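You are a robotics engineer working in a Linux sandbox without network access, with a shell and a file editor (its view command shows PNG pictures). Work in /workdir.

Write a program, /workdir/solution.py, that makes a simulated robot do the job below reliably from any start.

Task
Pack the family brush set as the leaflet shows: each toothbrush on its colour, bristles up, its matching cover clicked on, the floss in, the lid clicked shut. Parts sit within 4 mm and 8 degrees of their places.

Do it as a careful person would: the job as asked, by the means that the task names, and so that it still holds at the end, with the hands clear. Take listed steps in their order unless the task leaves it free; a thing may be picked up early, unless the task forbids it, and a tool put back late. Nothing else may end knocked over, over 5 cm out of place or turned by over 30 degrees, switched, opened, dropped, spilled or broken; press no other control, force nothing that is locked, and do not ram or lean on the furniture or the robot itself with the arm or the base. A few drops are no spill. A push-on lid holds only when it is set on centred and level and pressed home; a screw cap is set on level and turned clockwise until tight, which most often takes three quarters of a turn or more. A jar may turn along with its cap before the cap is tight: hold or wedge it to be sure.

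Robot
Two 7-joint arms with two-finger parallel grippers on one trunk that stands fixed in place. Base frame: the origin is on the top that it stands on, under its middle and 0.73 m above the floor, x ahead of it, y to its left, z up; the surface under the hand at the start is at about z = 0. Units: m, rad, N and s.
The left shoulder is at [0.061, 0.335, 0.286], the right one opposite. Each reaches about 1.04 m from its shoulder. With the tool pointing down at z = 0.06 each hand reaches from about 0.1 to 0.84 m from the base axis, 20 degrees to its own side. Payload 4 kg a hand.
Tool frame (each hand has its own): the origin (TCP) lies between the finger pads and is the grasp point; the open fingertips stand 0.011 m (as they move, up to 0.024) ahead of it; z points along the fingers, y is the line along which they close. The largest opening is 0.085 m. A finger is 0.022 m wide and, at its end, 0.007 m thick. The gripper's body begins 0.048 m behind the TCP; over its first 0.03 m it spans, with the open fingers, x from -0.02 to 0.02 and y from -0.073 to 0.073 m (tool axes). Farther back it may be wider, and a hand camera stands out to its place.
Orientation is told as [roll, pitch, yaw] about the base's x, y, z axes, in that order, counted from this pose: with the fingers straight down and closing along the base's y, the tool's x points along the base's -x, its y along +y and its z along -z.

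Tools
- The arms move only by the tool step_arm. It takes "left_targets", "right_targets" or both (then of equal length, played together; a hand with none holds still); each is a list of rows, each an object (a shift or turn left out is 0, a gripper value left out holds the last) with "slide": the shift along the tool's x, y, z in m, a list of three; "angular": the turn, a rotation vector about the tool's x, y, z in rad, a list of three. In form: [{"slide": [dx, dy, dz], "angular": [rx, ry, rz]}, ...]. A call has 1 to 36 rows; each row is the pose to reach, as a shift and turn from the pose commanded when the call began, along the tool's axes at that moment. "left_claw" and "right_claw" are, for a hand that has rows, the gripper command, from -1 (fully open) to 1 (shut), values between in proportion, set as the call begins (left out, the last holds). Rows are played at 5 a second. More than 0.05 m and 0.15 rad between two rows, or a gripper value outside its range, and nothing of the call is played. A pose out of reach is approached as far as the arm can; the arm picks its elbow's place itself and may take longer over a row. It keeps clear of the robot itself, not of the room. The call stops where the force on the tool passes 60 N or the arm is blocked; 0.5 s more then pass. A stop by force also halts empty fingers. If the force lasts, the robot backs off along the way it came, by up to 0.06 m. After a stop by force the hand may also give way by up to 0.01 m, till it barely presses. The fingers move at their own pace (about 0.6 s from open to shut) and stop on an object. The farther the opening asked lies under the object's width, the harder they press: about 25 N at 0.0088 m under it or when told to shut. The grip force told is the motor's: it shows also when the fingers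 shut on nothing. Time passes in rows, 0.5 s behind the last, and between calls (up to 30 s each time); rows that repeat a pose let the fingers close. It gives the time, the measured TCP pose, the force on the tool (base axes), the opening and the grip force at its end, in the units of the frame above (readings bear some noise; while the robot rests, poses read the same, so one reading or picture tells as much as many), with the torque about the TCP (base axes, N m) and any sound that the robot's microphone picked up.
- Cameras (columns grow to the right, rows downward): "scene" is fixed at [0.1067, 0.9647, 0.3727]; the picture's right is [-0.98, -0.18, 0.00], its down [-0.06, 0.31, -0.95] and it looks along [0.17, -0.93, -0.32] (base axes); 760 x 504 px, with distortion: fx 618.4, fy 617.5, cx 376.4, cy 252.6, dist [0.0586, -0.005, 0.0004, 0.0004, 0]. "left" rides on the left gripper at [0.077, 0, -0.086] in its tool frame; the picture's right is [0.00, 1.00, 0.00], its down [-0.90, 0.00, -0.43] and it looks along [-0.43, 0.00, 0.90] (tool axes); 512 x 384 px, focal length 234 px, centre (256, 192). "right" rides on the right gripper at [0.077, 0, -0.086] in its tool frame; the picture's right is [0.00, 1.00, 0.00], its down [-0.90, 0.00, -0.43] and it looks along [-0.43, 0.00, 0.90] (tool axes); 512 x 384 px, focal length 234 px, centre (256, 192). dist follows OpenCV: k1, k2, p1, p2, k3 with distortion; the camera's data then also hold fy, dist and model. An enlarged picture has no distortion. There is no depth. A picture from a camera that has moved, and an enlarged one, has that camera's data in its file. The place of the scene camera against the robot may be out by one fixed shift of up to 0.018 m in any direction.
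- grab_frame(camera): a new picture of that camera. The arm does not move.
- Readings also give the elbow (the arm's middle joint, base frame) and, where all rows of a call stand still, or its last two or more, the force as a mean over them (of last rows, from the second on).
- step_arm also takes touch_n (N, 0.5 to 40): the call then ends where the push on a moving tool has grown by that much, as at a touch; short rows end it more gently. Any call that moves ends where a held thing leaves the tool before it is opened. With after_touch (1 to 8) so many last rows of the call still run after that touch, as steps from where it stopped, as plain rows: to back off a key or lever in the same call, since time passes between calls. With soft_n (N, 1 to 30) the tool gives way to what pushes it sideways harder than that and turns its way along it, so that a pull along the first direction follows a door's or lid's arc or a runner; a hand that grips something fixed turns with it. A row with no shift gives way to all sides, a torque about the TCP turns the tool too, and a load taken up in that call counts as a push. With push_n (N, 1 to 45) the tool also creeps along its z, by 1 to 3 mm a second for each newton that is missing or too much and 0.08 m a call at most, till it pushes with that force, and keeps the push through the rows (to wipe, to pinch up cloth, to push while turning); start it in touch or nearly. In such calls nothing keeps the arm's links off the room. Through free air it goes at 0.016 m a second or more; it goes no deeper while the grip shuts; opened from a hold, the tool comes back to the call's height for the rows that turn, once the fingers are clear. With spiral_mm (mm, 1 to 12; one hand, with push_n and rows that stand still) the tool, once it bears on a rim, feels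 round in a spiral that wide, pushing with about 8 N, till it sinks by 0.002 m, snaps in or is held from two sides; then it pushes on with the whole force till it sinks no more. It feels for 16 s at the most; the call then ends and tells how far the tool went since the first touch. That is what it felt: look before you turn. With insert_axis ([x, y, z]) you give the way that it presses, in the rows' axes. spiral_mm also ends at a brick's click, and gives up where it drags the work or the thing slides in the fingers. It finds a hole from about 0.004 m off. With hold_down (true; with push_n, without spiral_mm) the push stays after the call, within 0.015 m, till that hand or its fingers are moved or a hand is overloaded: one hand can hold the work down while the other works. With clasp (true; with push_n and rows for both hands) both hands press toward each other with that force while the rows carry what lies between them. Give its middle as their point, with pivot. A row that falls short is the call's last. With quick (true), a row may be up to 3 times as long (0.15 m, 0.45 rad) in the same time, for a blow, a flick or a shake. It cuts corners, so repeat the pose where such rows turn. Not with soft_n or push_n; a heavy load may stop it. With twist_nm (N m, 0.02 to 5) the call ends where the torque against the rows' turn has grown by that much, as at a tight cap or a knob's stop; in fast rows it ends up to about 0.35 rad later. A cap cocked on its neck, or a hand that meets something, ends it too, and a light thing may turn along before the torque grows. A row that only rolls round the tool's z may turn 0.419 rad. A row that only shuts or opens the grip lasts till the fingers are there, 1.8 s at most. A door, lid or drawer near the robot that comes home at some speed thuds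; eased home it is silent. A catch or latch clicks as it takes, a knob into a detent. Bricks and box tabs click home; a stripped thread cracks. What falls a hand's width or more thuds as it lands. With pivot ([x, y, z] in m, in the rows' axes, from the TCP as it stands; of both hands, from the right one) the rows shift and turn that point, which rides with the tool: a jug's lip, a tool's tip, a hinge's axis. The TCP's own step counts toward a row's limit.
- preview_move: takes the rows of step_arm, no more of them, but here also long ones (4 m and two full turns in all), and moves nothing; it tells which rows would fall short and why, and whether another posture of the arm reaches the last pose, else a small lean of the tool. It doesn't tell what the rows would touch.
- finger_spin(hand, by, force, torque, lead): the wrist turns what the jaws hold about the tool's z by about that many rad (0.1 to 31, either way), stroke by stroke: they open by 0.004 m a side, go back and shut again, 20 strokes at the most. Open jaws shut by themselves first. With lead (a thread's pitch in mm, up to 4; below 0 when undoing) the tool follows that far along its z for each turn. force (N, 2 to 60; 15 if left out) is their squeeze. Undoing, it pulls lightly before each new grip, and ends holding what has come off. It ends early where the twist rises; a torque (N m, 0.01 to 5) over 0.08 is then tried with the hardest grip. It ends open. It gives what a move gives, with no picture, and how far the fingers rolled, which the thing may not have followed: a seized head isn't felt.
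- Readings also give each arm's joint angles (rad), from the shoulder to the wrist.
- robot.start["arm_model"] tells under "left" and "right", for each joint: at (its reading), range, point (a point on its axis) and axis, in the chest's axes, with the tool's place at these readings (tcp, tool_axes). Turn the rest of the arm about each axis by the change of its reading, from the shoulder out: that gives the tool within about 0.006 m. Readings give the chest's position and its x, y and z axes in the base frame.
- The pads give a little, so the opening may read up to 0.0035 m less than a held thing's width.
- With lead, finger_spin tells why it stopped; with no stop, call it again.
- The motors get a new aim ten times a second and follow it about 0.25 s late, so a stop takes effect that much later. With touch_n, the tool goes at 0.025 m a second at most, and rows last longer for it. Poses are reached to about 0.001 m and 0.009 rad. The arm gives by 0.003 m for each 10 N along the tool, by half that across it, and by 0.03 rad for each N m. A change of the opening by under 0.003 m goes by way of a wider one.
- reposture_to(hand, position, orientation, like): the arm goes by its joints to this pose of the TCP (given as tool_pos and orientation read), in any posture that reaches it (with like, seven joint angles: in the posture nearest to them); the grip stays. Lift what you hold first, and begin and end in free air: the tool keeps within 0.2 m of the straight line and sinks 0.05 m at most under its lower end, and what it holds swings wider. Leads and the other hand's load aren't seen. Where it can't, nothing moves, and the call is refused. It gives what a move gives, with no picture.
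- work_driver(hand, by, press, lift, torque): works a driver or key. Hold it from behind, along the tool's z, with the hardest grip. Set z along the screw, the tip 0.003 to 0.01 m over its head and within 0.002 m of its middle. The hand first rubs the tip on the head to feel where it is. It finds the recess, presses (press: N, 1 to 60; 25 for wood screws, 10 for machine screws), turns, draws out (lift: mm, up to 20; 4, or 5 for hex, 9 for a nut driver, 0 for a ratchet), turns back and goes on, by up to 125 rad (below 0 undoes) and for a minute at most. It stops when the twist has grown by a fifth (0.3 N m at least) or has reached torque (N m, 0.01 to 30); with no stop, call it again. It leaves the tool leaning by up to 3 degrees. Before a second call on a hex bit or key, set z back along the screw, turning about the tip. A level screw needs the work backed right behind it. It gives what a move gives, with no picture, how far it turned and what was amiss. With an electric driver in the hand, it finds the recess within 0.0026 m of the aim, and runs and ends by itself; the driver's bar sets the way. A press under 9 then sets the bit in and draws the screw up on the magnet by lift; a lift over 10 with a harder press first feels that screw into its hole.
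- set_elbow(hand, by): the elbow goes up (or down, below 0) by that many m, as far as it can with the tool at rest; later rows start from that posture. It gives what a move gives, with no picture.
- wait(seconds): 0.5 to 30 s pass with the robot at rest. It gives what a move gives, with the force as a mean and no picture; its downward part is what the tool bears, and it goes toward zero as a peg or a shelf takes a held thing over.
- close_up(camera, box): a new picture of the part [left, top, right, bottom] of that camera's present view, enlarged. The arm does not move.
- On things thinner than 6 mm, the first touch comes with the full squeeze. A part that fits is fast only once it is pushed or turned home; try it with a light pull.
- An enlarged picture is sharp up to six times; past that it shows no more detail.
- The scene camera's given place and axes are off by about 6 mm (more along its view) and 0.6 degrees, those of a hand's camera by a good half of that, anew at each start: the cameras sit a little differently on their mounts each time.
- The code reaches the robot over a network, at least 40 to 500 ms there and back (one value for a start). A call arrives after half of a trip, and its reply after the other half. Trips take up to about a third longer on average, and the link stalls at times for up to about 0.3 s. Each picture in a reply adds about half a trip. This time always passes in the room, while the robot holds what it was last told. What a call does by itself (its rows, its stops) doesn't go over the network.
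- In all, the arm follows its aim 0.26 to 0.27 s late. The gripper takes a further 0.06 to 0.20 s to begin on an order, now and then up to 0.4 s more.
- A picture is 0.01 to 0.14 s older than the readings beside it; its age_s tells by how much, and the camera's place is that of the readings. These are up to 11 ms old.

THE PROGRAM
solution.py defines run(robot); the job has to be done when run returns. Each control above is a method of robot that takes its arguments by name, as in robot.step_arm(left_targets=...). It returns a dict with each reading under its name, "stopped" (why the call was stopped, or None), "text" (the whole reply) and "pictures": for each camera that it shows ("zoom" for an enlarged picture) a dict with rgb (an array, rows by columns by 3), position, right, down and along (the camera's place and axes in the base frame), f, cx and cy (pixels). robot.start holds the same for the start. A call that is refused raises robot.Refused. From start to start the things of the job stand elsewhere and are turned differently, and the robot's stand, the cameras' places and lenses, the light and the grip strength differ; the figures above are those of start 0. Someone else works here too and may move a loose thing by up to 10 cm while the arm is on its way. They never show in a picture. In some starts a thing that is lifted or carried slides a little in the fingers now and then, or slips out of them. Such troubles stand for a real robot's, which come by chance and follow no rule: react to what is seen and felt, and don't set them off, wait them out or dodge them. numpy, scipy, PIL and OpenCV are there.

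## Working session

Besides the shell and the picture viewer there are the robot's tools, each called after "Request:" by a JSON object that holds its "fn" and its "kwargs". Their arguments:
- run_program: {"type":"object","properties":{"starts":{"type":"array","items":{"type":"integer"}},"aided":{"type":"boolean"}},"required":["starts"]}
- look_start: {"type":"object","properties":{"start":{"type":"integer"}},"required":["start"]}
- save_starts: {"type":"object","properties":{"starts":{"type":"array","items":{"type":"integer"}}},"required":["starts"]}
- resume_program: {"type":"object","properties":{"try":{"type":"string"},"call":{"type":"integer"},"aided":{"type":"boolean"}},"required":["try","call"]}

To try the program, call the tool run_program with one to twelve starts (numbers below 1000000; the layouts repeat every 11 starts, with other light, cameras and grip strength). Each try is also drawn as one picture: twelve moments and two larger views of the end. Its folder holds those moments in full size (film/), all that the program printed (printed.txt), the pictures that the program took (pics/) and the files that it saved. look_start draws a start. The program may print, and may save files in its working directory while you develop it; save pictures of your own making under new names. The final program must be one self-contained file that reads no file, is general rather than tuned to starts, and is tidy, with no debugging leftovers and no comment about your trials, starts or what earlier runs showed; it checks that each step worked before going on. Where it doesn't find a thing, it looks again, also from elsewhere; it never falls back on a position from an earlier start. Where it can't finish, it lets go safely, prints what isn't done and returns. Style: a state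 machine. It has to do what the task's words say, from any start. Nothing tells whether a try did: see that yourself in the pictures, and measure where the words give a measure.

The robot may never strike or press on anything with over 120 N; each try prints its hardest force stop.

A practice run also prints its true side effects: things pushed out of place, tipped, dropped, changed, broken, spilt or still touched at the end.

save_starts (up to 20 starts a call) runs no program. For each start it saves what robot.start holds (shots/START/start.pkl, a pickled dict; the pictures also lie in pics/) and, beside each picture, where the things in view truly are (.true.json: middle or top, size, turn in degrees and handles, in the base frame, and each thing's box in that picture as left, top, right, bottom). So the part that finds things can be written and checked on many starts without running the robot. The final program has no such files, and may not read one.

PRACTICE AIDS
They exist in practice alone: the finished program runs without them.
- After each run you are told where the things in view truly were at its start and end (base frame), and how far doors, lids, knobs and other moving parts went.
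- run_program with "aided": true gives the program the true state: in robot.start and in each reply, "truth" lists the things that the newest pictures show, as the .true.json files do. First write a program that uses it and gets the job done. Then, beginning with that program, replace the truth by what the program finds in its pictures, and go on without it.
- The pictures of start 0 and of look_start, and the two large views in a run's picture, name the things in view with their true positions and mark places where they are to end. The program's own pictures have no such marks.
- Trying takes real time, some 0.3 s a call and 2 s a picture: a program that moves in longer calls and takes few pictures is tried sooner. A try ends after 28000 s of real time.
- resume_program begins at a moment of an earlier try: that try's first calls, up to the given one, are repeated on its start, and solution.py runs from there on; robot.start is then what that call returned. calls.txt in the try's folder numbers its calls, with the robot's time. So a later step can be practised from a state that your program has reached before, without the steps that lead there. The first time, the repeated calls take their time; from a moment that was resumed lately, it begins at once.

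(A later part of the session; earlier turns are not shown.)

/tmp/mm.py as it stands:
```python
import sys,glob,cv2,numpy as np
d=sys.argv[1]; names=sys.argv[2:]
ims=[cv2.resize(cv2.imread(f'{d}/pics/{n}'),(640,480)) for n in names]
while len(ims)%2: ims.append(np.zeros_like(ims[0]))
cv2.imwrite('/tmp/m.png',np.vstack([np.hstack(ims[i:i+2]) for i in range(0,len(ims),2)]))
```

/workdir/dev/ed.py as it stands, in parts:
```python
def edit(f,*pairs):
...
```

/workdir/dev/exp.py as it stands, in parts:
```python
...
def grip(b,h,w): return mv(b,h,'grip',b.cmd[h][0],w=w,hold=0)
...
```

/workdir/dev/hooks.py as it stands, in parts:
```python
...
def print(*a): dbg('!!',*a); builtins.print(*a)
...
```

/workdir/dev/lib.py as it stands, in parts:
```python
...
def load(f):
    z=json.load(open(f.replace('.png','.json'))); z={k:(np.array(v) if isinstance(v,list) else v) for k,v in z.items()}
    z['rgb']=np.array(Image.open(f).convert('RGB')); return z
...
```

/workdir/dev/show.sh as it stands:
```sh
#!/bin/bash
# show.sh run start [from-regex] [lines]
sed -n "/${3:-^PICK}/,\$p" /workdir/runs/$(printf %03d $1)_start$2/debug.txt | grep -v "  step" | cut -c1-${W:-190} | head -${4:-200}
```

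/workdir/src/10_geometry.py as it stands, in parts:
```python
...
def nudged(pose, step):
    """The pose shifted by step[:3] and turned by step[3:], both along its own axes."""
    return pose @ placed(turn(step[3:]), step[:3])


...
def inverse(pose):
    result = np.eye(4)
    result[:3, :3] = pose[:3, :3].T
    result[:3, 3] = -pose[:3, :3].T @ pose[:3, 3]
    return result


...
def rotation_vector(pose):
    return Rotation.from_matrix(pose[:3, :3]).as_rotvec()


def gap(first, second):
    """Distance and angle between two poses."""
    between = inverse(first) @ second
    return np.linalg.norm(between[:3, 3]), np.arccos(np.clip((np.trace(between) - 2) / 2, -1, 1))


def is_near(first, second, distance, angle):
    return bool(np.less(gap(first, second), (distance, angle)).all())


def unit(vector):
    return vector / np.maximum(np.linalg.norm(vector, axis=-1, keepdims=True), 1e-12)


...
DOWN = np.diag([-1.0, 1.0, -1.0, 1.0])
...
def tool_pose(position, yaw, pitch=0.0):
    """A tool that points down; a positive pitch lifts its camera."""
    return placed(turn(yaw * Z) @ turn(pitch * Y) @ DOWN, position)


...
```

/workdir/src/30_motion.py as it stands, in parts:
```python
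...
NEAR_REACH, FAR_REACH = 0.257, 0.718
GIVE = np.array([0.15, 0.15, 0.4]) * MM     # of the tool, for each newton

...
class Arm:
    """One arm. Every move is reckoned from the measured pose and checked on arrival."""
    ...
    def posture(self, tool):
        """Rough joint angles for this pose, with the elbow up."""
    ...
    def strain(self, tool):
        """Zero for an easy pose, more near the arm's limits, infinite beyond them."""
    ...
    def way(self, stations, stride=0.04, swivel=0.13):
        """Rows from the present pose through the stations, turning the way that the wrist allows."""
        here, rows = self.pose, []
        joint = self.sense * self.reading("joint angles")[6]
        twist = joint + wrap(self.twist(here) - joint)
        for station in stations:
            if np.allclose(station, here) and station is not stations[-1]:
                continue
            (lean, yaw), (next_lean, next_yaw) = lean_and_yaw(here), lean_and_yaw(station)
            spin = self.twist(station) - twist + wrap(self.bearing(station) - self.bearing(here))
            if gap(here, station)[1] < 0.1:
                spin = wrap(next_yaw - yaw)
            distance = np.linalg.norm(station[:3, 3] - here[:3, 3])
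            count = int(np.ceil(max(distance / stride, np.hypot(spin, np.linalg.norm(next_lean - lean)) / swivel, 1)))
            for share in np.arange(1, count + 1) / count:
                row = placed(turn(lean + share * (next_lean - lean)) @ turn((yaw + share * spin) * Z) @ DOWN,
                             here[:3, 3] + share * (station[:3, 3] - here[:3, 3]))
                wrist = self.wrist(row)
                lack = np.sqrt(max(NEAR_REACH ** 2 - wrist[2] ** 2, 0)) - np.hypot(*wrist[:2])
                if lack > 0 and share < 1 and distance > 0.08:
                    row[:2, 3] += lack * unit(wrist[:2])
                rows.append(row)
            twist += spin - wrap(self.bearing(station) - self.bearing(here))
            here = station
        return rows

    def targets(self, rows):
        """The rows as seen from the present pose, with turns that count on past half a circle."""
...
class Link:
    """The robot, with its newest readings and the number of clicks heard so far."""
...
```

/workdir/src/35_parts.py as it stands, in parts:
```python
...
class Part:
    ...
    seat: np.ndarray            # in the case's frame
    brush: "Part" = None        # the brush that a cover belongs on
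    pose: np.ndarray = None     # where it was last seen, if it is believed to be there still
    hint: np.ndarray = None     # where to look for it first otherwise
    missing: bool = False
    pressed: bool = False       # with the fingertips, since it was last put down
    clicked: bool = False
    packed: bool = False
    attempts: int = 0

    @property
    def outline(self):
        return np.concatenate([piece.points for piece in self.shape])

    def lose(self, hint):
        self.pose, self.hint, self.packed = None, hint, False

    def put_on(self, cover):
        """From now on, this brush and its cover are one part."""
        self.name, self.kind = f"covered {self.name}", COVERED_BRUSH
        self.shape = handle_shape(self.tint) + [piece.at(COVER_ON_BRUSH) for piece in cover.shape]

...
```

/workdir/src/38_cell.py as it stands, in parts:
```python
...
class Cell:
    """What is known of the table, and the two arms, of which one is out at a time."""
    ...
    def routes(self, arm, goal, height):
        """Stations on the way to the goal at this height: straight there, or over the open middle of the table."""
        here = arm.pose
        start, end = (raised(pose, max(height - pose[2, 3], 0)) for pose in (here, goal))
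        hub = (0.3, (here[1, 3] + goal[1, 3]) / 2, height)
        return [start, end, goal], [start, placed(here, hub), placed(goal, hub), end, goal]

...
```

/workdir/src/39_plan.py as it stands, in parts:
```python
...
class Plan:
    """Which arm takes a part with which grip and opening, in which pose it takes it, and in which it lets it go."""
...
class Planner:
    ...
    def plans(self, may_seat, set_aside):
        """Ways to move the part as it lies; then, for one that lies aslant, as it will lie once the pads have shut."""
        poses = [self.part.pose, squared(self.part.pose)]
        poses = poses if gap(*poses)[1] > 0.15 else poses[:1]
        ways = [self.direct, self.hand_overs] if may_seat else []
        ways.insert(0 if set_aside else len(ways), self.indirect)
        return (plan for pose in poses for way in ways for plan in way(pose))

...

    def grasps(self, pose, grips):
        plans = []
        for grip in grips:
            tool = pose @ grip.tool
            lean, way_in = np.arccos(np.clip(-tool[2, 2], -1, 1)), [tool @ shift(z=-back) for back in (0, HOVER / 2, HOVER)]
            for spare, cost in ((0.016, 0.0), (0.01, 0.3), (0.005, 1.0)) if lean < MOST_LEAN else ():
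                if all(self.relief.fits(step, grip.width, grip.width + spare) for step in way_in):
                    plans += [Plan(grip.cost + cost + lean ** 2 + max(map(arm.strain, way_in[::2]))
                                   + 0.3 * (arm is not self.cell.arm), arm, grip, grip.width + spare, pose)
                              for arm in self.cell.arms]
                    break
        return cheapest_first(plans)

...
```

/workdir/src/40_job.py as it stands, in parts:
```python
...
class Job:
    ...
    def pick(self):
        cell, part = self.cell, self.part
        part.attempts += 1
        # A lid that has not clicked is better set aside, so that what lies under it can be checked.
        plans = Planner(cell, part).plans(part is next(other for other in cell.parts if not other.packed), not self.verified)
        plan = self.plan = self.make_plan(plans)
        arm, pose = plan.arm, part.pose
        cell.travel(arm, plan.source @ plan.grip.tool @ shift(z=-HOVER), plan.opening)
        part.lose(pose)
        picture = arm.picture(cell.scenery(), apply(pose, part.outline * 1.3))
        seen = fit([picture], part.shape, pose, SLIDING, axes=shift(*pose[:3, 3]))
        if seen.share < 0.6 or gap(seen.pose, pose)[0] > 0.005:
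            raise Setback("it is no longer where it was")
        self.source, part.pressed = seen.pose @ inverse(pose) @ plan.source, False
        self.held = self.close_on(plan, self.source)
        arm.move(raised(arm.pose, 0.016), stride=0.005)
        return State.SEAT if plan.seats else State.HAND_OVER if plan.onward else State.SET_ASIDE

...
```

View /tmp/m.png

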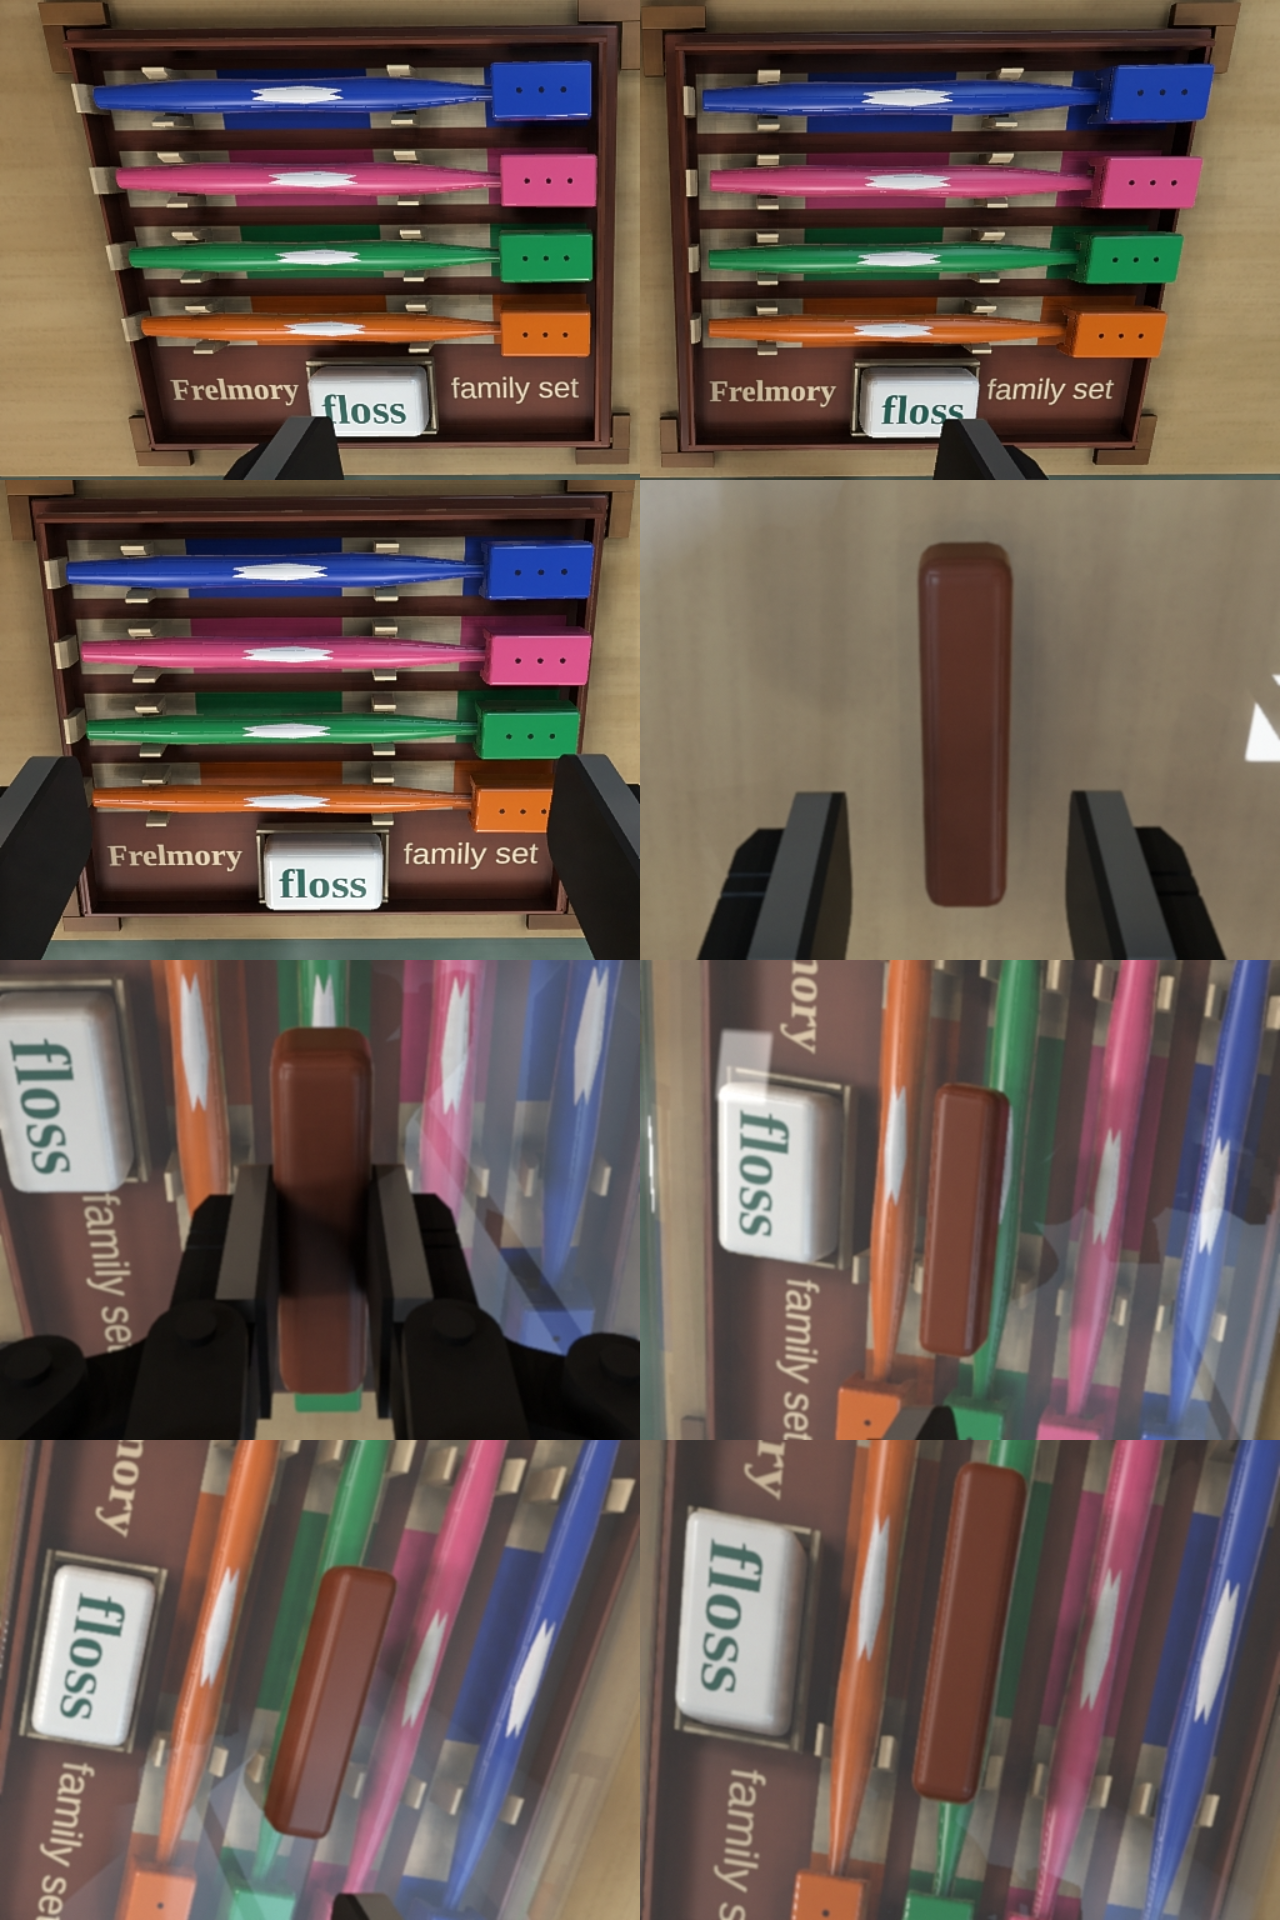

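```bash
cd /workdir; ls runs/027_start23; grep -n -i "refus" runs/027_start23/calls.txt | head; sed -n 520,560p runs/027_start23/calls.txt | cut -c1-260; cat dev/hooks.py; cat build
```

```text
calls.txt
film
film.png
pics
printed.txt
solution.py
520 626.6 s step_arm
521 628.4 s preview_move
522 628.5 s preview_move
523 628.7 s preview_move
524 629.6 s step_arm
525 631.6 s preview_move
526 631.7 s preview_move
527 631.8 s preview_move
528 632.8 s step_arm
529 634.7 s preview_move
530 634.8 s preview_move
531 634.9 s preview_move
532 635.9 s step_arm
533 637.8 s preview_move
534 637.9 s preview_move
535 638.0 s preview_move
536 639.0 s step_arm
537 640.8 s preview_move
538 640.9 s preview_move
539 641.1 s preview_move
540 642.0 s step_arm
541 642.2 s preview_move
542 643.2 s step_arm
543 643.3 s preview_move
544 644.4 s step_arm


# ---- development hooks
import pickle, time, traceback, sys
np.set_printoptions(linewidth=200,suppress=True,precision=1)
import builtins; _out=open('debug.txt','w')
def dbg(*a): builtins.print(*a,file=_out,flush=True)
def print(*a): dbg('!!',*a); builtins.print(*a)
LOG=[]; PICS=[]; T0=time.time()
def pp(P): return f"{P[:3,3]*1e3} yaw {np.degrees(heading(P)):.1f} tilt {np.degrees(tilt(P)):.1f}"
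def pd(A,B):
    D=inverse(A)@B; return f"{D[:3,3]*1e3} rot {np.degrees(rotation_vector(D))}"
_call=Link.ask; NCALL=[0]; LINK=[None]; TRUTH={}; VERB=[False]
def call(self,control,**a):
    LINK[0]=self; NCALL[0]+=1
    try: r=_call(self,control,**a)
    except Setback as e: dbg('      REFUSED',e); raise
    if control=='preview_move' and 'fall short' in r['text']: dbg('      preview',NCALL[0],list(a),r['text'][r['text'].find('('):][:120].replace('\n',' '))
    for t in r.get('truth') or []: TRUTH[t['name']]=t
    if VERB[0] and control=='step_arm':
        n='left' if 'left_targets' in a else 'right'
        dbg('      step',NCALL[0],np.array(r[n+'_tool_pos'])*1e3,'F',np.array(r[n+'_wrist_force']),'w',round(r[n+'_grip_width']*1e3,1),(r['stopped'] or '')[:30],r.get('heard') or '')
    elif r.get('heard'): dbg('      heard',r['heard'],'t',r.get('clock'))
    return r
Link.ask=call
_pl=Arm.play
def play(self,rows,opening=None,**o):
    a=self.pose
    try: return _pl(self,rows,opening,**o)
    except Setback as e:
        dbg('      SHORT',e,'from',pp(a),'to',pp(rows[-1]),'at',pp(self.pose),len(rows),'rows q',np.round(self.reading('joint angles'),2).tolist()); raise
Arm.play=play
def verbose(cls,name):
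    f=getattr(cls,name)
    def g(self,*a,**k):
        old=VERB[0]; VERB[0]=True
        if name=='feel': dbg('      step',name,(a[0]@inverse(self.bias))[:3,3]*1e3)
        if name=='steer': dbg('      step',name,(a[0]-self.pose[:3,3]+self.told_pose[:3,3])*1e3)
        try: return f(self,*a,**k)
        finally: VERB[0]=old
    setattr(cls,name,g)
for _n in ('feel','press','ease','set_fingers','steer','feel_round'): verbose(Arm,_n)
_pi=Picture.__init__
def pinit(self,shot,arm,scenery=()):
    self.no=len(PICS)
    PICS.append(dict(arm=arm.name,opening=arm.opening,mount=arm.mount,gains=arm.gains,scenery=[(p.points,p.tint) for p in scenery],truth=arm.link.reply.get('truth')))
    _pi(self,shot,arm,scenery)
Picture.__init__=pinit
def truth(name):
    name=name.replace('covered ',''); t=TRUTH.get({'floss':'floss dispenser','lid':'brush case lid'}.get(name,name.replace('brush','toothbrush').replace('cover','head cover')))
    return f"TRUE {np.array(t['centre'])*1e3} yaw {t['yaw']} tilt {t['tilt']}" if t else ''
def owner(shape): return next((p.name for p in JOB[0].cell.parts if p.shape is shape),'case')
_bf=best_fit
def best_fit(pictures,shape,guesses,spread=FREE,flips=()):
    f=_bf(pictures,shape,guesses,spread,flips); n=owner(shape); who=sys._getframe(1).f_code.co_name.replace('locate','examine')
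    part=next(p for p in JOB[0].cell.parts if p.name==n)
    rel=min((w for w in part.ways_round(JOB[0].cell.arm.case@part.seat)),key=lambda w:gap(w,f.pose)[1])
    where=('seat'+pd(rel,f.pose)) if gap(rel,f.pose)[0]<.015 else pp(f.pose)
    if who!='verify' or part is JOB[0].part or part is JOB[0].part.brush or f.share<.75 or gap(rel,f.pose)[0]>.002 or not np.isclose(f.pose[2,2],1): dbg(f'   {who} {n} pics {[p.no for p in pictures]} {where} share {f.share:.2f}/{f.sought}',truth(n))
    LOG.append(dict(what=who,pics=[p.no for p in pictures],name=n,guesses=guesses,pose=f.pose,share=f.share))
    return f
_fit=fit
def fit(pictures,shape,guess,spread=FREE,reaches=WIDE_SEARCH+NARROW_SEARCH,axes=None):
    f=_fit(pictures,shape,guess,spread,reaches,axes); fr=sys._getframe(1); who=fr.f_code.co_name
    if who=='<genexpr>': who=fr.f_back.f_code.co_name
    if who in('pick','look_in_hand','look_at_brush','verify','recheck'):
        n=owner(shape); ref=pictures[0].tool@JOB[0].held if who=='look_in_hand' else guess
        if who!='look_in_hand' and (n!='case' or f.share<.8): dbg(f'   {who} {n} pics {[p.no for p in pictures]} {pd(ref,f.pose)} share {f.share:.2f}/{f.sought}',truth(n)+f' bias {pictures[0].arm.bias[:3,3]*1e3}' if who=='pick' else '')
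        LOG.append(dict(what=who,pics=[p.no for p in pictures],name=n,guesses=[guess],axes=axes,spread=spread,pose=f.pose,share=f.share))
    return f
_cal=calibrate
def calibrate(pictures,shape,case):
    m,c,s=_cal(pictures,shape,case); dbg('  calibrated',pictures[0].arm.name,len(pictures),m[:3,3]*1e3,rotation_vector(m)*1e3,pp(c),round(s,3)); return m,c,s
JOB=[None]
def staged(name):
    f=getattr(Job,name)
    def g(self):
        JOB[0]=self
        if name!='choose': dbg(name.upper(),self.part.name if self.part else '',f"call {NCALL[0]} t {self.cell.link.reply['clock']:.0f}")
        return f(self)
    setattr(Job,name,g)
for _s in State:
    if hasattr(Job,_s.name.lower()): staged(_s.name.lower())
_mp=Job.make_plan
def make_plan(self,plans):
    t=time.time(); n=NCALL[0]; plan=_mp(self,plans); g=plan.grip.tool
    dbg('   plan',plan.arm.name,f'cost {plan.cost:.1f} grip',g[:3,3]*1e3,'z',np.round(g[:3,2],2).tolist(),'x',np.round(g[:3,0],2).tolist(),f'w {plan.grip.width*1e3:.0f} open {plan.opening*1e3:.0f}','SEAT' if plan.seats else 'to '+pp(plan.target)+(f' ONWARD {plan.onward.grip.tool[:3,3]*1e3} z {np.round(plan.onward.grip.tool[:3,2],2).tolist()}' if plan.onward else ''),f'({NCALL[0]-n} calls)'); return plan
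Job.make_plan=make_plan
_lh=Job.look_in_hand
def look_in_hand(self):
    a=self.held
    try: _lh(self)
    finally: dbg('   in hand: chosen',pd(a,self.held),[f"{l['share']:.2f}" for l in LOG[-4:]],'slid',pd(self.plan.arm.pose@a,max(LOG[-3:],key=lambda l:l['share'])['pose']),'pic',len(PICS)-1,'est',pp(self.plan.arm.pose@self.held),truth(self.part.name))
Job.look_in_hand=look_in_hand
_uw=Cell.unwind
def unwind(self,arm):
    q=arm.reading('joint angles'); t=self.link.reply['clock']; _uw(self,arm); dbg('   unwind',arm.name,q,arm.reading('joint angles'),round(self.link.reply['clock']-t))
Cell.unwind=unwind
def save(cell):
    pickle.dump(dict(log=LOG,pics=PICS,mounts={a.name:a.mount for a in cell.arms},gains={a.name:a.gains for a in cell.arms},cases={a.name:a.case for a in cell.arms},
      leaflet=None if cell.leaflet is None else cell.leaflet[::4,::4]),open('log.pkl','wb'))
    dbg('calls',NCALL[0],'pics',len(PICS),'clock',cell.link.reply['clock'],'real',round(time.time()-T0))
def run(robot):
    job=Job(robot)
    try: job.run()
    except Exception: dbg(traceback.format_exc()); raise
    finally: save(job.cell)
#!/bin/sh
cd /workdir; if [ "$1" = final ]; then cat src/* > solution.py; else cat src/* dev/hooks.py > solution.py; fi; python -m pyflakes solution.py 2>/dev/null; python -m py_compile solution.py
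```

```bash
cd /workdir; cat dev/only.py dev/inject_drop.py; cat dev/lib.py | head -60; python3 - <<'E'
import json,glob
for f in sorted(glob.glob('/workdir/runs/027_start23/pics/*.json'))[-8:]:
    d=json.load(open(f)); print(f[-14:],d.get('position'),d.get('right'),d.get('along'))
E
```

```text
# ---- practise only some parts; the rest are mere obstacles
_cb=Job.calibrate
def calibrate_only(self):
    st=_cb(self); cell=self.cell
    for p in [p for p in cell.parts if not any(o in p.name for o in ONLY)]:
        t=TRUTH.get({'floss':'floss dispenser','lid':'brush case lid'}.get(p.name,p.name.replace('brush','toothbrush').replace('cover','head cover')))
        if t:
            pose=shift(*t['centre'])@turn(np.radians(t['yaw'])*Z)@shift(z=.0146*(p.name=='lid'))
            if p.name=='lid': p.pose=pose; p.packed=True; p.skip=True; continue
            FIXTURES.extend(apply(inverse(cell.arm.case)@pose,s) for s in p.kind.solids)
        cell.parts.remove(p)
    return st
Job.calibrate=calibrate_only
_vf=Job.verify
def verify_only(self):
    lid=self.cell.lid; skip=getattr(lid,'skip',False)
    if skip: lid.packed=False
    try: return _vf(self)
    finally:
        if skip: lid.packed=True
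Job.verify=verify_only

# ---- practice drops of our own making
RNG=np.random.default_rng(); DROPPED=set(); _fo=Arm.follow; CARRY=[False]
_ca=Job.carry
def carry(self,pose):
    CARRY[0]=self.part.name not in DROPPED and any(o in self.part.name for o in DROP) and RNG.random()<CHANCE
    try: _ca(self,pose)
    finally: CARRY[0]=False
Job.carry=carry
def follow(self,rows,opening=None):
    if CARRY[0] and len(rows)>3:
        CARRY[0]=False; DROPPED.add(JOB[0].part.name); k=RNG.integers(1,len(rows))
        _fo(self,rows[:k]); dbg('   INJECTED DROP at row',k,'of',len(rows),pp(self.pose@JOB[0].held)); self.play(self.way(rows[k:k+3],.025),min(self.opening+.02,.085))
        self.set_fingers(0.0)
        raise Setback('the held thing left the tool (injected)')
    return _fo(self,rows,opening)
Arm.follow=follow
import glob,json,pickle,time,sys
from PIL import Image
for _f in sorted(glob.glob('/workdir/src/[1-4]*.py')): exec(compile(open(_f).read(),_f,'exec'))
np.set_printoptions(linewidth=200,suppress=True,precision=2)
class FakeArm:
    def __init__(s,mount=None,opening=.085,name='x',gains=np.ones(3)): s.gains=gains; s.mount=np.eye(4) if mount is None else mount; s.opening=opening; s.name=name
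def load(f):
    z=json.load(open(f.replace('.png','.json'))); z={k:(np.array(v) if isinstance(v,list) else v) for k,v in z.items()}
    z['rgb']=np.array(Image.open(f).convert('RGB')); return z
def mnt(m): return nudged(np.eye(4),np.array(m)*1e-3)
def pp(P): return f"{P[:3,3]*1e3} yaw {np.degrees(heading(P)):.1f} tilt {np.degrees(tilt(P)):.1f}"
def overlay(p,shape,pose,k=1,reach=1.5):
    im=cv2.resize(np.clip(p.rgb,0,255).astype(np.uint8),None,fx=k,fy=k,interpolation=cv2.INTER_CUBIC)
    m=cv2.resize((p.tops>=1).astype(np.uint8),None,fx=k,fy=k,interpolation=0)
    cv2.drawContours(im,cv2.findContours(m,cv2.RETR_LIST,1)[0],-1,(255,255,0),1)
    if shape is None: return im
    e=Edges(p,shape,pose,reach*MM); pts,n,t=p.outline(shape,pose,max(1.2*MM/e.pixel,3))
    f=lambda q: tuple(np.round((q+.5)*k-.5).astype(int).tolist())
    for q in p.project(apply(pose,pts)): cv2.circle(im,f(q),1,(255,0,0),-1)
    for q,r in zip(p.project(apply(pose,e.points)),e.misses(pose)): cv2.circle(im,f(q),1,(0,255,255) if abs(r)<.7*MM else (255,255,0),-1)
    return im
def montage(ims,n,out='/tmp/m.png'):
    h=max(i.shape[0] for i in ims); w=max(i.shape[1] for i in ims)
    W=np.zeros((h*((len(ims)+n-1)//n),w*n,3),np.uint8)
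    for k,i in enumerate(ims): W[h*(k//n):h*(k//n)+i.shape[0],w*(k%n):w*(k%n)+i.shape[1]]=i
    Image.fromarray(W).save(out)
class Run:
    def __init__(s,n,st=''):
        s.dir=glob.glob(f'/workdir/runs/{n:03d}_start{st if st!="" else "*"}')[0]; s.d=pickle.load(open(s.dir+'/log.pkl','rb'))
        s.files=[f for f in sorted(glob.glob(s.dir+'/pics/*.png'),key=lambda f:int(f.split('/')[-1].split('_')[0])) if '/000_' not in f]
        s.log=s.d['log']
    def pic(s,k,scenery=True):
        m=s.d['pics'][k]; mount=m['mount'] if not np.allclose(m['mount'],np.eye(4)) else s.d['mounts'][m['arm']]
        p=Picture(load(s.files[k]),FakeArm(mount,m['opening'],m['arm'],s.d['gains'][m['arm']]),[Piece(a,'ink' if b=='dark' else b) for a,b in m['scenery']] if scenery else ()); p.no=k; p.truth=m['truth']; return p
PARTS={p.name:p for p in packing_list(COLOURS)}
PAINT=dict(orange=(255,128,0),green=(0,255,0),pink=(255,0,200),blue=(0,80,255),white=(255,255,255),maroon=(130,0,0),dark=(0,60,60),ink=(0,255,255))
def labels(p,tints=('maroon','white','orange','green','pink','blue')):
    im=(p.rgb.mean(2,keepdims=True)*np.ones(3)*.35).astype(np.uint8)
    for t in tints: im[p.likeness(t)>.5]=PAINT[t]
    return im
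def part_of(name):
    P={p.name:p for p in packing_list(COLOURS)}
    if name.startswith('covered'):
        c=name.split()[1]; P[c+' brush'].put_on(P[c+' cover']); return P[c+' brush']
    return P[name]
def true_of(pics,name):
    name=name.replace('covered ',''); key={'floss':'floss dispenser','lid':'brush case lid'}.get(name,name.replace('brush','toothbrush').replace('cover','head cover'))
    for p in pics:
        for t in p.truth or []:
            if t['name']==key: return t
/506_zoom.json [0.1999, 0.1078, 0.2626] [-0.6465, 0.7629, -0.0002] [0.204, 0.1725, -0.9637]
/509_zoom.json [0.192, 0.2041, 0.2677] [-0.6413, 0.7673, -0.0028] [0.2105, 0.1723, -0.9623]
/514_zoom.json [0.3524, 0.0454, 0.1671] [-0.4786, 0.8781, 0.0054] [0.3722, 0.2084, -0.9044]
/522_zoom.json [0.3363, 0.0432, 0.1688] [-1.0, -0.0061, -0.0034] [0.0005, 0.4281, -0.9037]
/523_zoom.json [0.3364, 0.0432, 0.1687] [-1.0, -0.0058, -0.0033] [0.0003, 0.4282, -0.9037]
/542_zoom.json [0.2959, 0.0841, 0.2642] [-0.6435, 0.7654, -0.0004] [0.2073, 0.1737, -0.9628]
/545_zoom.json [0.1977, 0.1036, 0.2648] [-0.644, 0.765, -0.0005] [0.2074, 0.1741, -0.9627]
/548_zoom.json [0.1929, 0.2038, 0.2651] [-0.6432, 0.7657, 0.0012] [0.2073, 0.1756, -0.9624]
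```

```bash
cd /workdir; cat > /tmp/e.py <<'E'
from ed import edit
edit('src/10_geometry.py',
('''def unit(vector):''','''def steps_between(first, last, stride, swivel):
    """Evenly spaced poses after the first, up to the last, that lie no farther apart than the stride and the swivel."""
    between = inverse(first) @ last
    count = int(np.ceil(max(*np.divide(gap(first, last), (stride, swivel)), 1)))
    return [nudged(first, np.r_[between[:3, 3], rotation_vector(between)] * number / count)
            for number in range(1, count)] + [last]


def unit(vector):'''))
edit('src/30_motion.py',
('''        here, rows = self.pose, []
        joint''','''        here, rows = self.pose, [self.pose]
        joint'''),
('''                rows.append(row)
''','''                rows += steps_between(rows[-1], row, *LONGEST_ROW)
'''),
('''            here = station
        return rows
''','''            here = station
        return rows[1:]
'''),
('''GIVE = np.array''','''LONGEST_ROW = (0.048, 0.145)
GIVE = np.array'''))
edit('src/35_parts.py',
('''    attempts: int = 0
''','''    attempts: int = 0
    tried: tuple = ()           # the arms that have gone for it, each with the pose of its tool
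'''),
('''    def put_on(self, cover):''','''    def times_tried(self, arm, tool):
        return sum(other is arm and is_near(earlier, tool, 0.01, 0.4) for other, earlier in self.tried)

    def put_on(self, cover):'''))
edit('src/39_plan.py',
('''    def grasps(self, pose, grips):
''','''    def grasps(self, pose, grips):
        """The grips for which there is room; one that has been tried on this very spot before ranks lower."""
'''),
('''                    plans += [Plan(grip.cost + cost + lean ** 2 + max(map(arm.strain, way_in[::2]))
                                   + 0.3 * (arm is not self.cell.arm), arm, grip, grip.width + spare, pose)
                              for arm in self.cell.arms]
''','''                    for arm in self.cell.arms:
                        effort = max(map(arm.strain, way_in[::2])) + 0.3 * (arm is not self.cell.arm)
                        total = grip.cost + cost + lean ** 2 + effort + 0.7 * self.part.times_tried(arm, tool)
                        plans.append(Plan(total, arm, grip, grip.width + spare, pose))
'''))
edit('src/40_job.py',
('''        arm, pose = plan.arm, part.pose
''','''        arm, pose = plan.arm, part.pose
        part.tried += ((arm, plan.source @ plan.grip.tool),)
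'''))
E
./py /tmp/e.py; cat > /tmp/f.py <<'E'
from lib import *
start=pickle.load(open(glob.glob('/workdir/shots/*/start.pkl')[0],'rb'))
class R: pass
R.start=start
link=Link(R); arm=Arm(link,'left'); rng=np.random.default_rng(0)
def setpose(P):
    link.reply['left_tool_pos']=P[:3,3]; link.reply['left_orientation']=Rotation.from_matrix((P@DOWN)[:3,:3]).as_euler('xyz'); link.reply['left_joint angles']=arm.posture(P)
def rnd():
    while True:
        P=tool_pose((rng.uniform(0.02,.45),rng.uniform(-.1,.55),rng.uniform(.02,.3)),rng.uniform(-3.14,3.14),rng.uniform(-.7,.7))
        if np.isfinite(arm.strain(P)): return P
worst=[0,0]; n=0
for i in range(1500):
    a,b=rnd(),rnd(); setpose(a)
    for route in Cell.routes(None,arm,b,rng.uniform(.085,.3)):
        rows=arm.way(route)
        g=np.array([gap(p,q) for p,q in zip([arm.pose]+rows,rows)])
        t=arm.targets(rows)['left_targets']; ang=np.array([[0,0,0]]+[x['angular'] for x in t])
        keep=np.linalg.norm(ang,axis=1).cumsum()>=0; k=np.argmax(np.r_[np.linalg.norm(ang,axis=1)>2.9,True])
        d=np.linalg.norm(np.diff(ang[:k],axis=0),axis=1).max()
        worst=np.maximum(worst,g.max(0)); n+=d>.15
print(worst*1e3,n)
E
./py /tmp/f.py
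```

```text
[ 47.98 139.77] 0
```

```bash
cd /workdir; ./build; cat dev/inject_drop.py >> solution.py; echo "DROP=['brush','cover','floss','lid']; CHANCE=.3" >> solution.py
```

```text
(no output)
```

Request:
{"fn": "run_program", "kwargs": {"starts": [23,26,27,28,29,30], "aided": true}}

```text
start 23: the program ran to its end; ended at 992 s after 820 calls; force stops 0; side effects: none; picture: runs/028_start23/film.png
truly, at the start (base frame, m): blue toothbrush middle [0.265, 0.429, 0.026], turned -90.0 degrees; pink toothbrush middle [0.365, 0.429, 0.026], turned -90.0 degrees; green toothbrush middle [0.215, 0.429, 0.026], turned -90.0 degrees; orange toothbrush middle [0.315, 0.429, 0.026], turned -90.0 degrees; floss dispenser middle [0.084, 0.231, 0.009], turned -175.0 degrees; blue head cover middle [0.42, 0.084, 0.017], turned 29.0 degrees; pink head cover middle [0.455, 0.171, 0.015], turned 133.0 degrees; green head cover middle [0.281, 0.304, 0.017], turned -176.0 degrees; orange head cover middle [0.428, 0.422, 0.017], turned 103.0 degrees; brush case lid middle [0.331, -0.159, 0.032], turned 30.0 degrees; brush set board middle [0.31, 0.17, 0.012], turned -90.0 degrees; brush case middle [0.275, 0.17, 0.019], turned -90.0 degrees; brush set leaflet middle [0.603, 0.283, 0.133], turned -88.0 degrees; blue plug middle [0.258, 0.872, 0.006], turned -90.0 degrees
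truly, at the end (base frame, m): blue toothbrush middle [0.337, 0.171, 0.026], turned -89.0 degrees; pink toothbrush middle [0.307, 0.17, 0.026], turned -90.0 degrees; green toothbrush middle [0.277, 0.168, 0.026], turned -90.0 degrees; orange toothbrush middle [0.247, 0.168, 0.026], turned -91.0 degrees; floss dispenser middle [0.213, 0.169, 0.023], turned -90.0 degrees; blue head cover middle [0.338, 0.095, 0.028], turned 91.0 degrees; pink head cover middle [0.307, 0.092, 0.028], turned -90.0 degrees; green head cover middle [0.277, 0.092, 0.028], turned 90.0 degrees; orange head cover middle [0.246, 0.091, 0.028], turned -90.0 degrees; brush case lid middle [0.274, 0.169, 0.036], turned 90.0 degrees; slip printer middle [0.425, 0.94, 0.064], turned -90.0 degrees
Could not put it in its place and press it home (pink cover): the held thing left the tool (injected)
Could not put it in its place and press it home (floss): the held thing left the tool (injected)
Could not put it in its place and press it home (lid): the held thing left the tool (injected)
The set is packed and the lid has clicked shut.

start 26: the program ran to its end; ended at 557 s after 512 calls; force stops 0; side effects: none; picture: runs/028_start26/film.png
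truly, at the start (base frame, m): blue toothbrush middle [0.265, 0.329, 0.026], turned -90.0 degrees; pink toothbrush middle [0.365, 0.329, 0.026], turned -90.0 degrees; green toothbrush middle [0.215, 0.329, 0.026], turned -90.0 degrees; orange toothbrush middle [0.315, 0.329, 0.026], turned -90.0 degrees; floss dispenser middle [0.413, 0.322, 0.019], turned -21.0 degrees; pink head cover middle [0.41, 0.134, 0.017], turned -144.0 degrees; green head cover middle [0.399, -0.046, 0.017], turned -47.0 degrees; orange head cover middle [0.428, 0.073, 0.017], turned -22.0 degrees; brush case lid middle [0.331, -0.205, 0.032], turned 104.0 degrees; brush set board middle [0.31, 0.07, 0.012], turned -90.0 degrees; brush case middle [0.275, 0.07, 0.019], turned -90.0 degrees; brush set leaflet middle [0.606, 0.052, 0.133], turned -91.0 degrees; slip printer middle [0.425, 0.84, 0.064], turned -90.0 degrees; blue plug middle [0.258, 0.772, 0.006], turned -90.0 degrees
truly, at the end (base frame, m): blue toothbrush middle [0.338, 0.069, 0.026], turned -90.0 degrees; pink toothbrush middle [0.307, 0.069, 0.026], turned -90.0 degrees; green toothbrush middle [0.278, 0.069, 0.026], turned -90.0 degrees; orange toothbrush middle [0.248, 0.07, 0.026], turned -90.0 degrees; floss dispenser middle [0.413, 0.322, 0.019], turned -21.0 degrees; blue head cover middle [0.184, -0.071, 0.017], turned 43.0 degrees; pink head cover middle [0.41, 0.134, 0.017], turned -144.0 degrees; green head cover middle [0.399, -0.046, 0.017], turned -47.0 degrees; orange head cover middle [0.306, -0.078, 0.017], turned -32.0 degrees; brush case lid middle [0.331, -0.205, 0.032], turned 104.0 degrees; blue plug middle [0.258, 0.772, 0.006], turned -90.0 degrees; slip printer middle [0.425, 0.84, 0.064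], turned -90.0 degrees
Could not put it in its place and press it home (blue brush): the held thing left the tool (injected)
Could not put it in its place and press it home (orange cover): stopped in row 17 (right hand): the held thing left the tool; the commanded pose is now the measured one
Could not take it (orange cover): no grip reaches it
Could not take it (orange cover): no grip reaches it
Could not take it (orange cover): no grip reaches it
Could not take it (orange cover): no grip reaches it
Could not take it (orange cover): no grip reaches it
Could not take it (orange cover): no grip reaches it
Could not take it (orange cover): no grip reaches it
Not packed: orange cover, green cover, pink cover, blue cover, floss, lid.

start 27: the program ran to its end; ended at 865 s after 767 calls; force stops 0; side effects: none; picture: runs/028_start27/film.png
truly, at the start (base frame, m): blue toothbrush middle [0.265, 0.329, 0.026], turned -90.0 degrees; pink toothbrush middle [0.365, 0.329, 0.026], turned -90.0 degrees; green toothbrush middle [0.215, 0.329, 0.026], turned -90.0 degrees; orange toothbrush middle [0.315, 0.329, 0.026], turned -90.0 degrees; floss dispenser middle [0.161, 0.242, 0.017], turned -150.0 degrees; blue head cover middle [0.187, -0.12, 0.017], turned 5.0 degrees; pink head cover middle [0.181, 0.354, 0.017], turned -69.0 degrees; green head cover middle [0.334, 0.209, 0.017], turned -13.0 degrees; orange head cover middle [0.466, 0.192, 0.011], turned -65.0 degrees; brush case lid middle [0.36, -0.22, 0.032], turned -85.0 degrees; brush set board middle [0.31, 0.07, 0.012], turned -90.0 degrees; brush case middle [0.275, 0.07, 0.019], turned -90.0 degrees; brush set leaflet middle [0.61, 0.059, 0.133], turned -90.0 degrees; slip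 printer middle [0.425, 0.84, 0.064], turned -90.0 degrees; blue plug middle [0.258, 0.772, 0.006], turned -90.0 degrees
truly, at the end (base frame, m): blue toothbrush middle [0.337, 0.068, 0.026], turned -90.0 degrees; pink toothbrush middle [0.307, 0.068, 0.026], turned -90.0 degrees; green toothbrush middle [0.277, 0.068, 0.026], turned -91.0 degrees; orange toothbrush middle [0.247, 0.069, 0.026], turned -91.0 degrees; floss dispenser middle [0.213, 0.069, 0.023], turned -90.0 degrees; blue head cover middle [0.337, -0.008, 0.028], turned 90.0 degrees; pink head cover middle [0.307, -0.008, 0.028], turned -92.0 degrees; green head cover middle [0.276, -0.009, 0.028], turned -91.0 degrees; orange head cover middle [0.246, -0.008, 0.028], turned -92.0 degrees; brush case lid middle [0.274, 0.069, 0.036], turned 90.0 degrees; blue plug middle [0.258, 0.772, 0.006], turned -90.0 degrees; slip printer middle [0.425, 0.84, 0.064], turned -90.0 degrees
Could not put it in its place and press it home (pink brush): the held thing left the tool (injected)
Could not put it in its place and press it home (blue brush): the held thing left the tool (injected)
The set is packed and the lid has clicked shut.

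start 28: the program ran to its end; ended at 915 s after 882 calls; force stops 0; side effects: none; picture: runs/028_start28/film.png
truly, at the start (base frame, m): blue toothbrush middle [0.265, 0.229, 0.026], turned -90.0 degrees; pink toothbrush middle [0.365, 0.229, 0.026], turned -90.0 degrees; green toothbrush middle [0.215, 0.229, 0.026], turned -90.0 degrees; orange toothbrush middle [0.315, 0.229, 0.026], turned -90.0 degrees; floss dispenser middle [0.416, 0.274, 0.019], turned 133.0 degrees; blue head cover middle [0.462, 0.006, 0.01], turned -82.0 degrees; green head cover middle [0.33, -0.168, 0.017], turned -31.0 degrees; orange head cover middle [0.144, -0.112, 0.007], turned -50.0 degrees; brush case lid middle [0.337, -0.358, 0.032], turned 66.0 degrees; brush set leaflet middle [0.591, -0.004, 0.133], turned -89.0 degrees; brush set board middle [0.31, -0.03, 0.012], turned -90.0 degrees; brush case middle [0.275, -0.03, 0.019], turned -90.0 degrees; slip printer middle [0.425, 0.74, 0.064], turned -90.0 degrees; blue plug middle [0.258, 0.672, 0.006], turned -90.0 degrees
truly, at the end (base frame, m): blue toothbrush middle [0.338, -0.031, 0.026], turned -90.0 degrees; pink toothbrush middle [0.307, -0.031, 0.026], turned -90.0 degrees; green toothbrush middle [0.278, -0.031, 0.026], turned -91.0 degrees; orange toothbrush middle [0.248, -0.032, 0.026], turned -90.0 degrees; floss dispenser middle [0.213, -0.03, 0.023], turned -90.0 degrees; blue head cover middle [0.339, -0.107, 0.028], turned 90.0 degrees; pink head cover middle [0.307, -0.108, 0.028], turned 90.0 degrees; green head cover middle [0.277, -0.108, 0.028], turned -90.0 degrees; orange head cover middle [0.248, -0.109, 0.028], turned -90.0 degrees; brush case lid middle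 [0.275, -0.031, 0.036], turned 90.0 degrees; blue plug middle [0.258, 0.672, 0.006], turned -90.0 degrees; slip printer middle [0.425, 0.74, 0.064], turned -90.0 degrees
Could not put it in its place and press it home (green brush): the held thing left the tool (injected)
Could not put it in its place and press it home (pink brush): the held thing left the tool (injected)
Could not take it (floss): the fingers closed to 0.5 mm
Could not put it in its place and press it home (floss): the held thing left the tool (injected)
Could not put it in its place and press it home (lid): stopped in row 12 (right hand): the held thing left the tool; the commanded pose is now the measured one
Could not put it in its place and press it home (lid): the held thing left the tool (injected)
The set is packed and the lid has clicked shut.

start 29: the program ran to its end; ended at 848 s after 726 calls; force stops 0; side effects: none; picture: runs/028_start29/film.png
truly, at the start (base frame, m): blue toothbrush middle [0.215, 0.379, 0.026], turned -90.0 degrees; pink toothbrush middle [0.315, 0.379, 0.026], turned -90.0 degrees; green toothbrush middle [0.165, 0.379, 0.026], turned -90.0 degrees; orange toothbrush middle [0.265, 0.379, 0.026], turned -90.0 degrees; floss dispenser middle [0.382, 0.339, 0.019], turned -115.0 degrees; blue head cover middle [0.411, 0.175, 0.013], turned 35.0 degrees; pink head cover middle [0.359, -0.025, 0.017], turned 151.0 degrees; green head cover middle [0.414, 0.127, 0.011], turned -44.0 degrees; orange head cover middle [0.372, 0.456, 0.017], turned -44.0 degrees; brush case lid middle [0.193, -0.116, 0.032], turned -169.0 degrees; brush set leaflet middle [0.557, 0.148, 0.133], turned -87.0 degrees; brush set board middle [0.26, 0.12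, 0.012], turned -90.0 degrees; brush case middle [0.225, 0.12, 0.019], turned -90.0 degrees
truly, at the end (base frame, m): blue toothbrush middle [0.289, 0.12, 0.026], turned -90.0 degrees; pink toothbrush middle [0.259, 0.121, 0.026], turned -90.0 degrees; green toothbrush middle [0.229, 0.118, 0.026], turned -90.0 degrees; orange toothbrush middle [0.198, 0.119, 0.026], turned -90.0 degrees; floss dispenser middle [0.165, 0.121, 0.023], turned -90.0 degrees; blue head cover middle [0.288, 0.044, 0.028], turned 90.0 degrees; pink head cover middle [0.259, 0.044, 0.028], turned 90.0 degrees; green head cover middle [0.229, 0.041, 0.028], turned 89.0 degrees; orange head cover middle [0.198, 0.042, 0.028], turned 90.0 degrees; brush case lid middle [0.226, 0.121, 0.036], turned 90.0 degrees
Could not set it down, to take it anew (green cover): the held thing left the tool (injected)
Could not put it in its place and press it home (pink cover): the held thing left the tool (injected)
The set is packed and the lid has clicked shut.

start 30: the program ran to its end; ended at 748 s after 685 calls; force stops 0; side effects: none; picture: runs/028_start30/film.png
truly, at the start (base frame, m): blue toothbrush middle [0.265, 0.329, 0.026], turned -90.0 degrees; pink toothbrush middle [0.365, 0.329, 0.026], turned -90.0 degrees; green toothbrush middle [0.215, 0.329, 0.026], turned -90.0 degrees; orange toothbrush middle [0.315, 0.329, 0.026], turned -90.0 degrees; floss dispenser middle [0.461, 0.148, 0.016], turned -103.0 degrees; blue head cover middle [0.412, 0.31, 0.017], turned -88.0 degrees; pink head cover middle [0.418, 0.415, 0.017], turned -43.0 degrees; green head cover middle [0.456, -0.058, 0.015], turned 45.0 degrees; orange head cover middle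 [0.439, -0.141, 0.017], turned -4.0 degrees; brush case lid middle [0.244, -0.273, 0.031], turned 80.0 degrees; brush set board middle [0.31, 0.07, 0.012], turned -90.0 degrees; brush case middle [0.275, 0.07, 0.019], turned -90.0 degrees; brush set leaflet middle [0.61, 0.146, 0.133], turned -90.0 degrees; slip printer middle [0.425, 0.84, 0.064], turned -90.0 degrees; blue plug middle [0.258, 0.772, 0.006], turned -90.0 degrees
truly, at the end (base frame, m): blue toothbrush middle [0.337, 0.071, 0.026], turned -90.0 degrees; pink toothbrush middle [0.307, 0.071, 0.026], turned -90.0 degrees; green toothbrush middle [0.277, 0.071, 0.026], turned -90.0 degrees; orange toothbrush middle [0.247, 0.072, 0.026], turned -90.0 degrees; floss dispenser middle [0.213, 0.07, 0.023], turned -90.0 degrees; blue head cover middle [0.338, -0.006, 0.029], turned 90.0 degrees; pink head cover middle [0.307, -0.006, 0.029], turned -90.0 degrees; green head cover middle [0.277, -0.006, 0.028], turned 90.0 degrees; orange head cover middle [0.247, -0.005, 0.028], turned 91.0 degrees; brush case lid middle [0.274, 0.071, 0.036], turned 90.0 degrees
Could not put it in its place and press it home (green brush): the held thing left the tool (injected)
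Could not put it in its place and press it home (green cover): the held thing left the tool (injected)
Could not put it in its place and press it home (blue cover): the held thing left the tool (injected)
The set is packed and the lid has clicked shut.
```

```bash
cd /workdir; W=230 dev/show.sh 028 26 'PICK orange cover' 45; ls runs/028_start26/pics | grep png | tail -4
```

```text
534_zoom.png
540_zoom.png
544_zoom.png
547_zoom.pngdev/show.sh: line 3: printf: 028: invalid octal number
sed: can't read /workdir/runs/002_start26/debug.txt: No such file or directory
```

```bash
cd /workdir; W=230 dev/show.sh 28 26 'PICK orange cover' 45; python3 /tmp/mm.py runs/028_start26 $(ls runs/028_start26/pics | grep png | tail -4)
```

```text
PICK orange cover call 380 t 445
   plan right cost 0.0 grip [ 0.   0.  25.3] z [0.0, 0.0, -1.0] x [-1.0, 0.0, 0.0] w 19 open 35 SEAT (2 calls)
   pick orange cover pics [75] [ 0.2 -1.2 -0. ] rot [-0.  0.  0.] share 0.96/113 TRUE [428.  73.  17.] yaw -22.0 tilt 0 bias [-0.1 -0.   0.7]
SEAT orange cover call 390 t 457
!! Could not put it in its place and press it home (orange cover): stopped in row 17 (right hand): the held thing left the tool; the commanded pose is now the measured one
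RECOVER orange cover call 392 t 461
VERIFY orange cover call 394 t 464
   verify orange brush pics [76, 77, 78] seat[ 0.4 -0.4  0.2] rot [-0.   0.  -0.2] share 0.91/474 TRUE [248.  70.  26.] yaw -90.0 tilt 0
SEARCH orange cover call 404 t 469
   examine orange cover pics [79, 80, 81] [259.9 -17.4  68. ] yaw 75.1 tilt 83.6 share 0.26/221 TRUE [306. -78.  17.] yaw -32.0 tilt 180
   examine orange cover pics [84, 85, 86] [306.3 -77.7  15.8] yaw 148.0 tilt 179.3 share 0.99/301 TRUE [306. -78.  17.] yaw -32.0 tilt 180
PICK orange cover call 432 t 488
!! Could not take it (orange cover): no grip reaches it
RECOVER orange cover call 432 t 488
SEARCH orange cover call 434 t 492
   examine orange cover pics [87, 88, 89] [306.4 -77.8  15.6] yaw 147.9 tilt 179.2 share 0.98/308 TRUE [306. -78.  17.] yaw -32.0 tilt 180
PICK orange cover call 444 t 497
!! Could not take it (orange cover): no grip reaches it
RECOVER orange cover call 444 t 497
SEARCH orange cover call 446 t 502
   examine orange cover pics [90, 91, 92] [306.4 -77.8  15.7] yaw 148.0 tilt 179.7 share 0.99/309 TRUE [306. -78.  17.] yaw -32.0 tilt 180
PICK orange cover call 456 t 506
!! Could not take it (orange cover): no grip reaches it
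RECOVER orange cover call 456 t 506
SEARCH orange cover call 458 t 511
   examine orange cover pics [93, 94, 95] [306.4 -77.7  16. ] yaw -32.1 tilt 179.2 share 0.99/307 TRUE [306. -78.  17.] yaw -32.0 tilt 180
PICK orange cover call 468 t 516
!! Could not take it (orange cover): no grip reaches it
RECOVER orange cover call 468 t 516
SEARCH orange cover call 470 t 520
   examine orange cover pics [96, 97, 98] [306.4 -77.7  15.6] yaw 148.0 tilt 179.3 share 0.99/309 TRUE [306. -78.  17.] yaw -32.0 tilt 180
PICK orange cover call 480 t 524
!! Could not take it (orange cover): no grip reaches it
RECOVER orange cover call 480 t 524
SEARCH orange cover call 482 t 529
   examine orange cover pics [99, 100, 101] [306.4 -77.9  15.9] yaw 148.0 tilt 179.4 share 0.99/311 TRUE [306. -78.  17.] yaw -32.0 tilt 180
PICK orange cover call 492 t 533
!! Could not take it (orange cover): no grip reaches it
RECOVER orange cover call 492 t 533
SEARCH orange cover call 494 t 538
   examine orange cover pics [102, 103, 104] [306.3 -77.6  16.1] yaw 148.0 tilt 179.6 share 0.98/311 TRUE [306. -78.  17.] yaw -32.0 tilt 180
PICK orange cover call 504 t 542
!! Could not take it (orange cover): no grip reaches it
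RECOVER orange cover call 504 t 542
FINISH orange cover call 506 t 547
```

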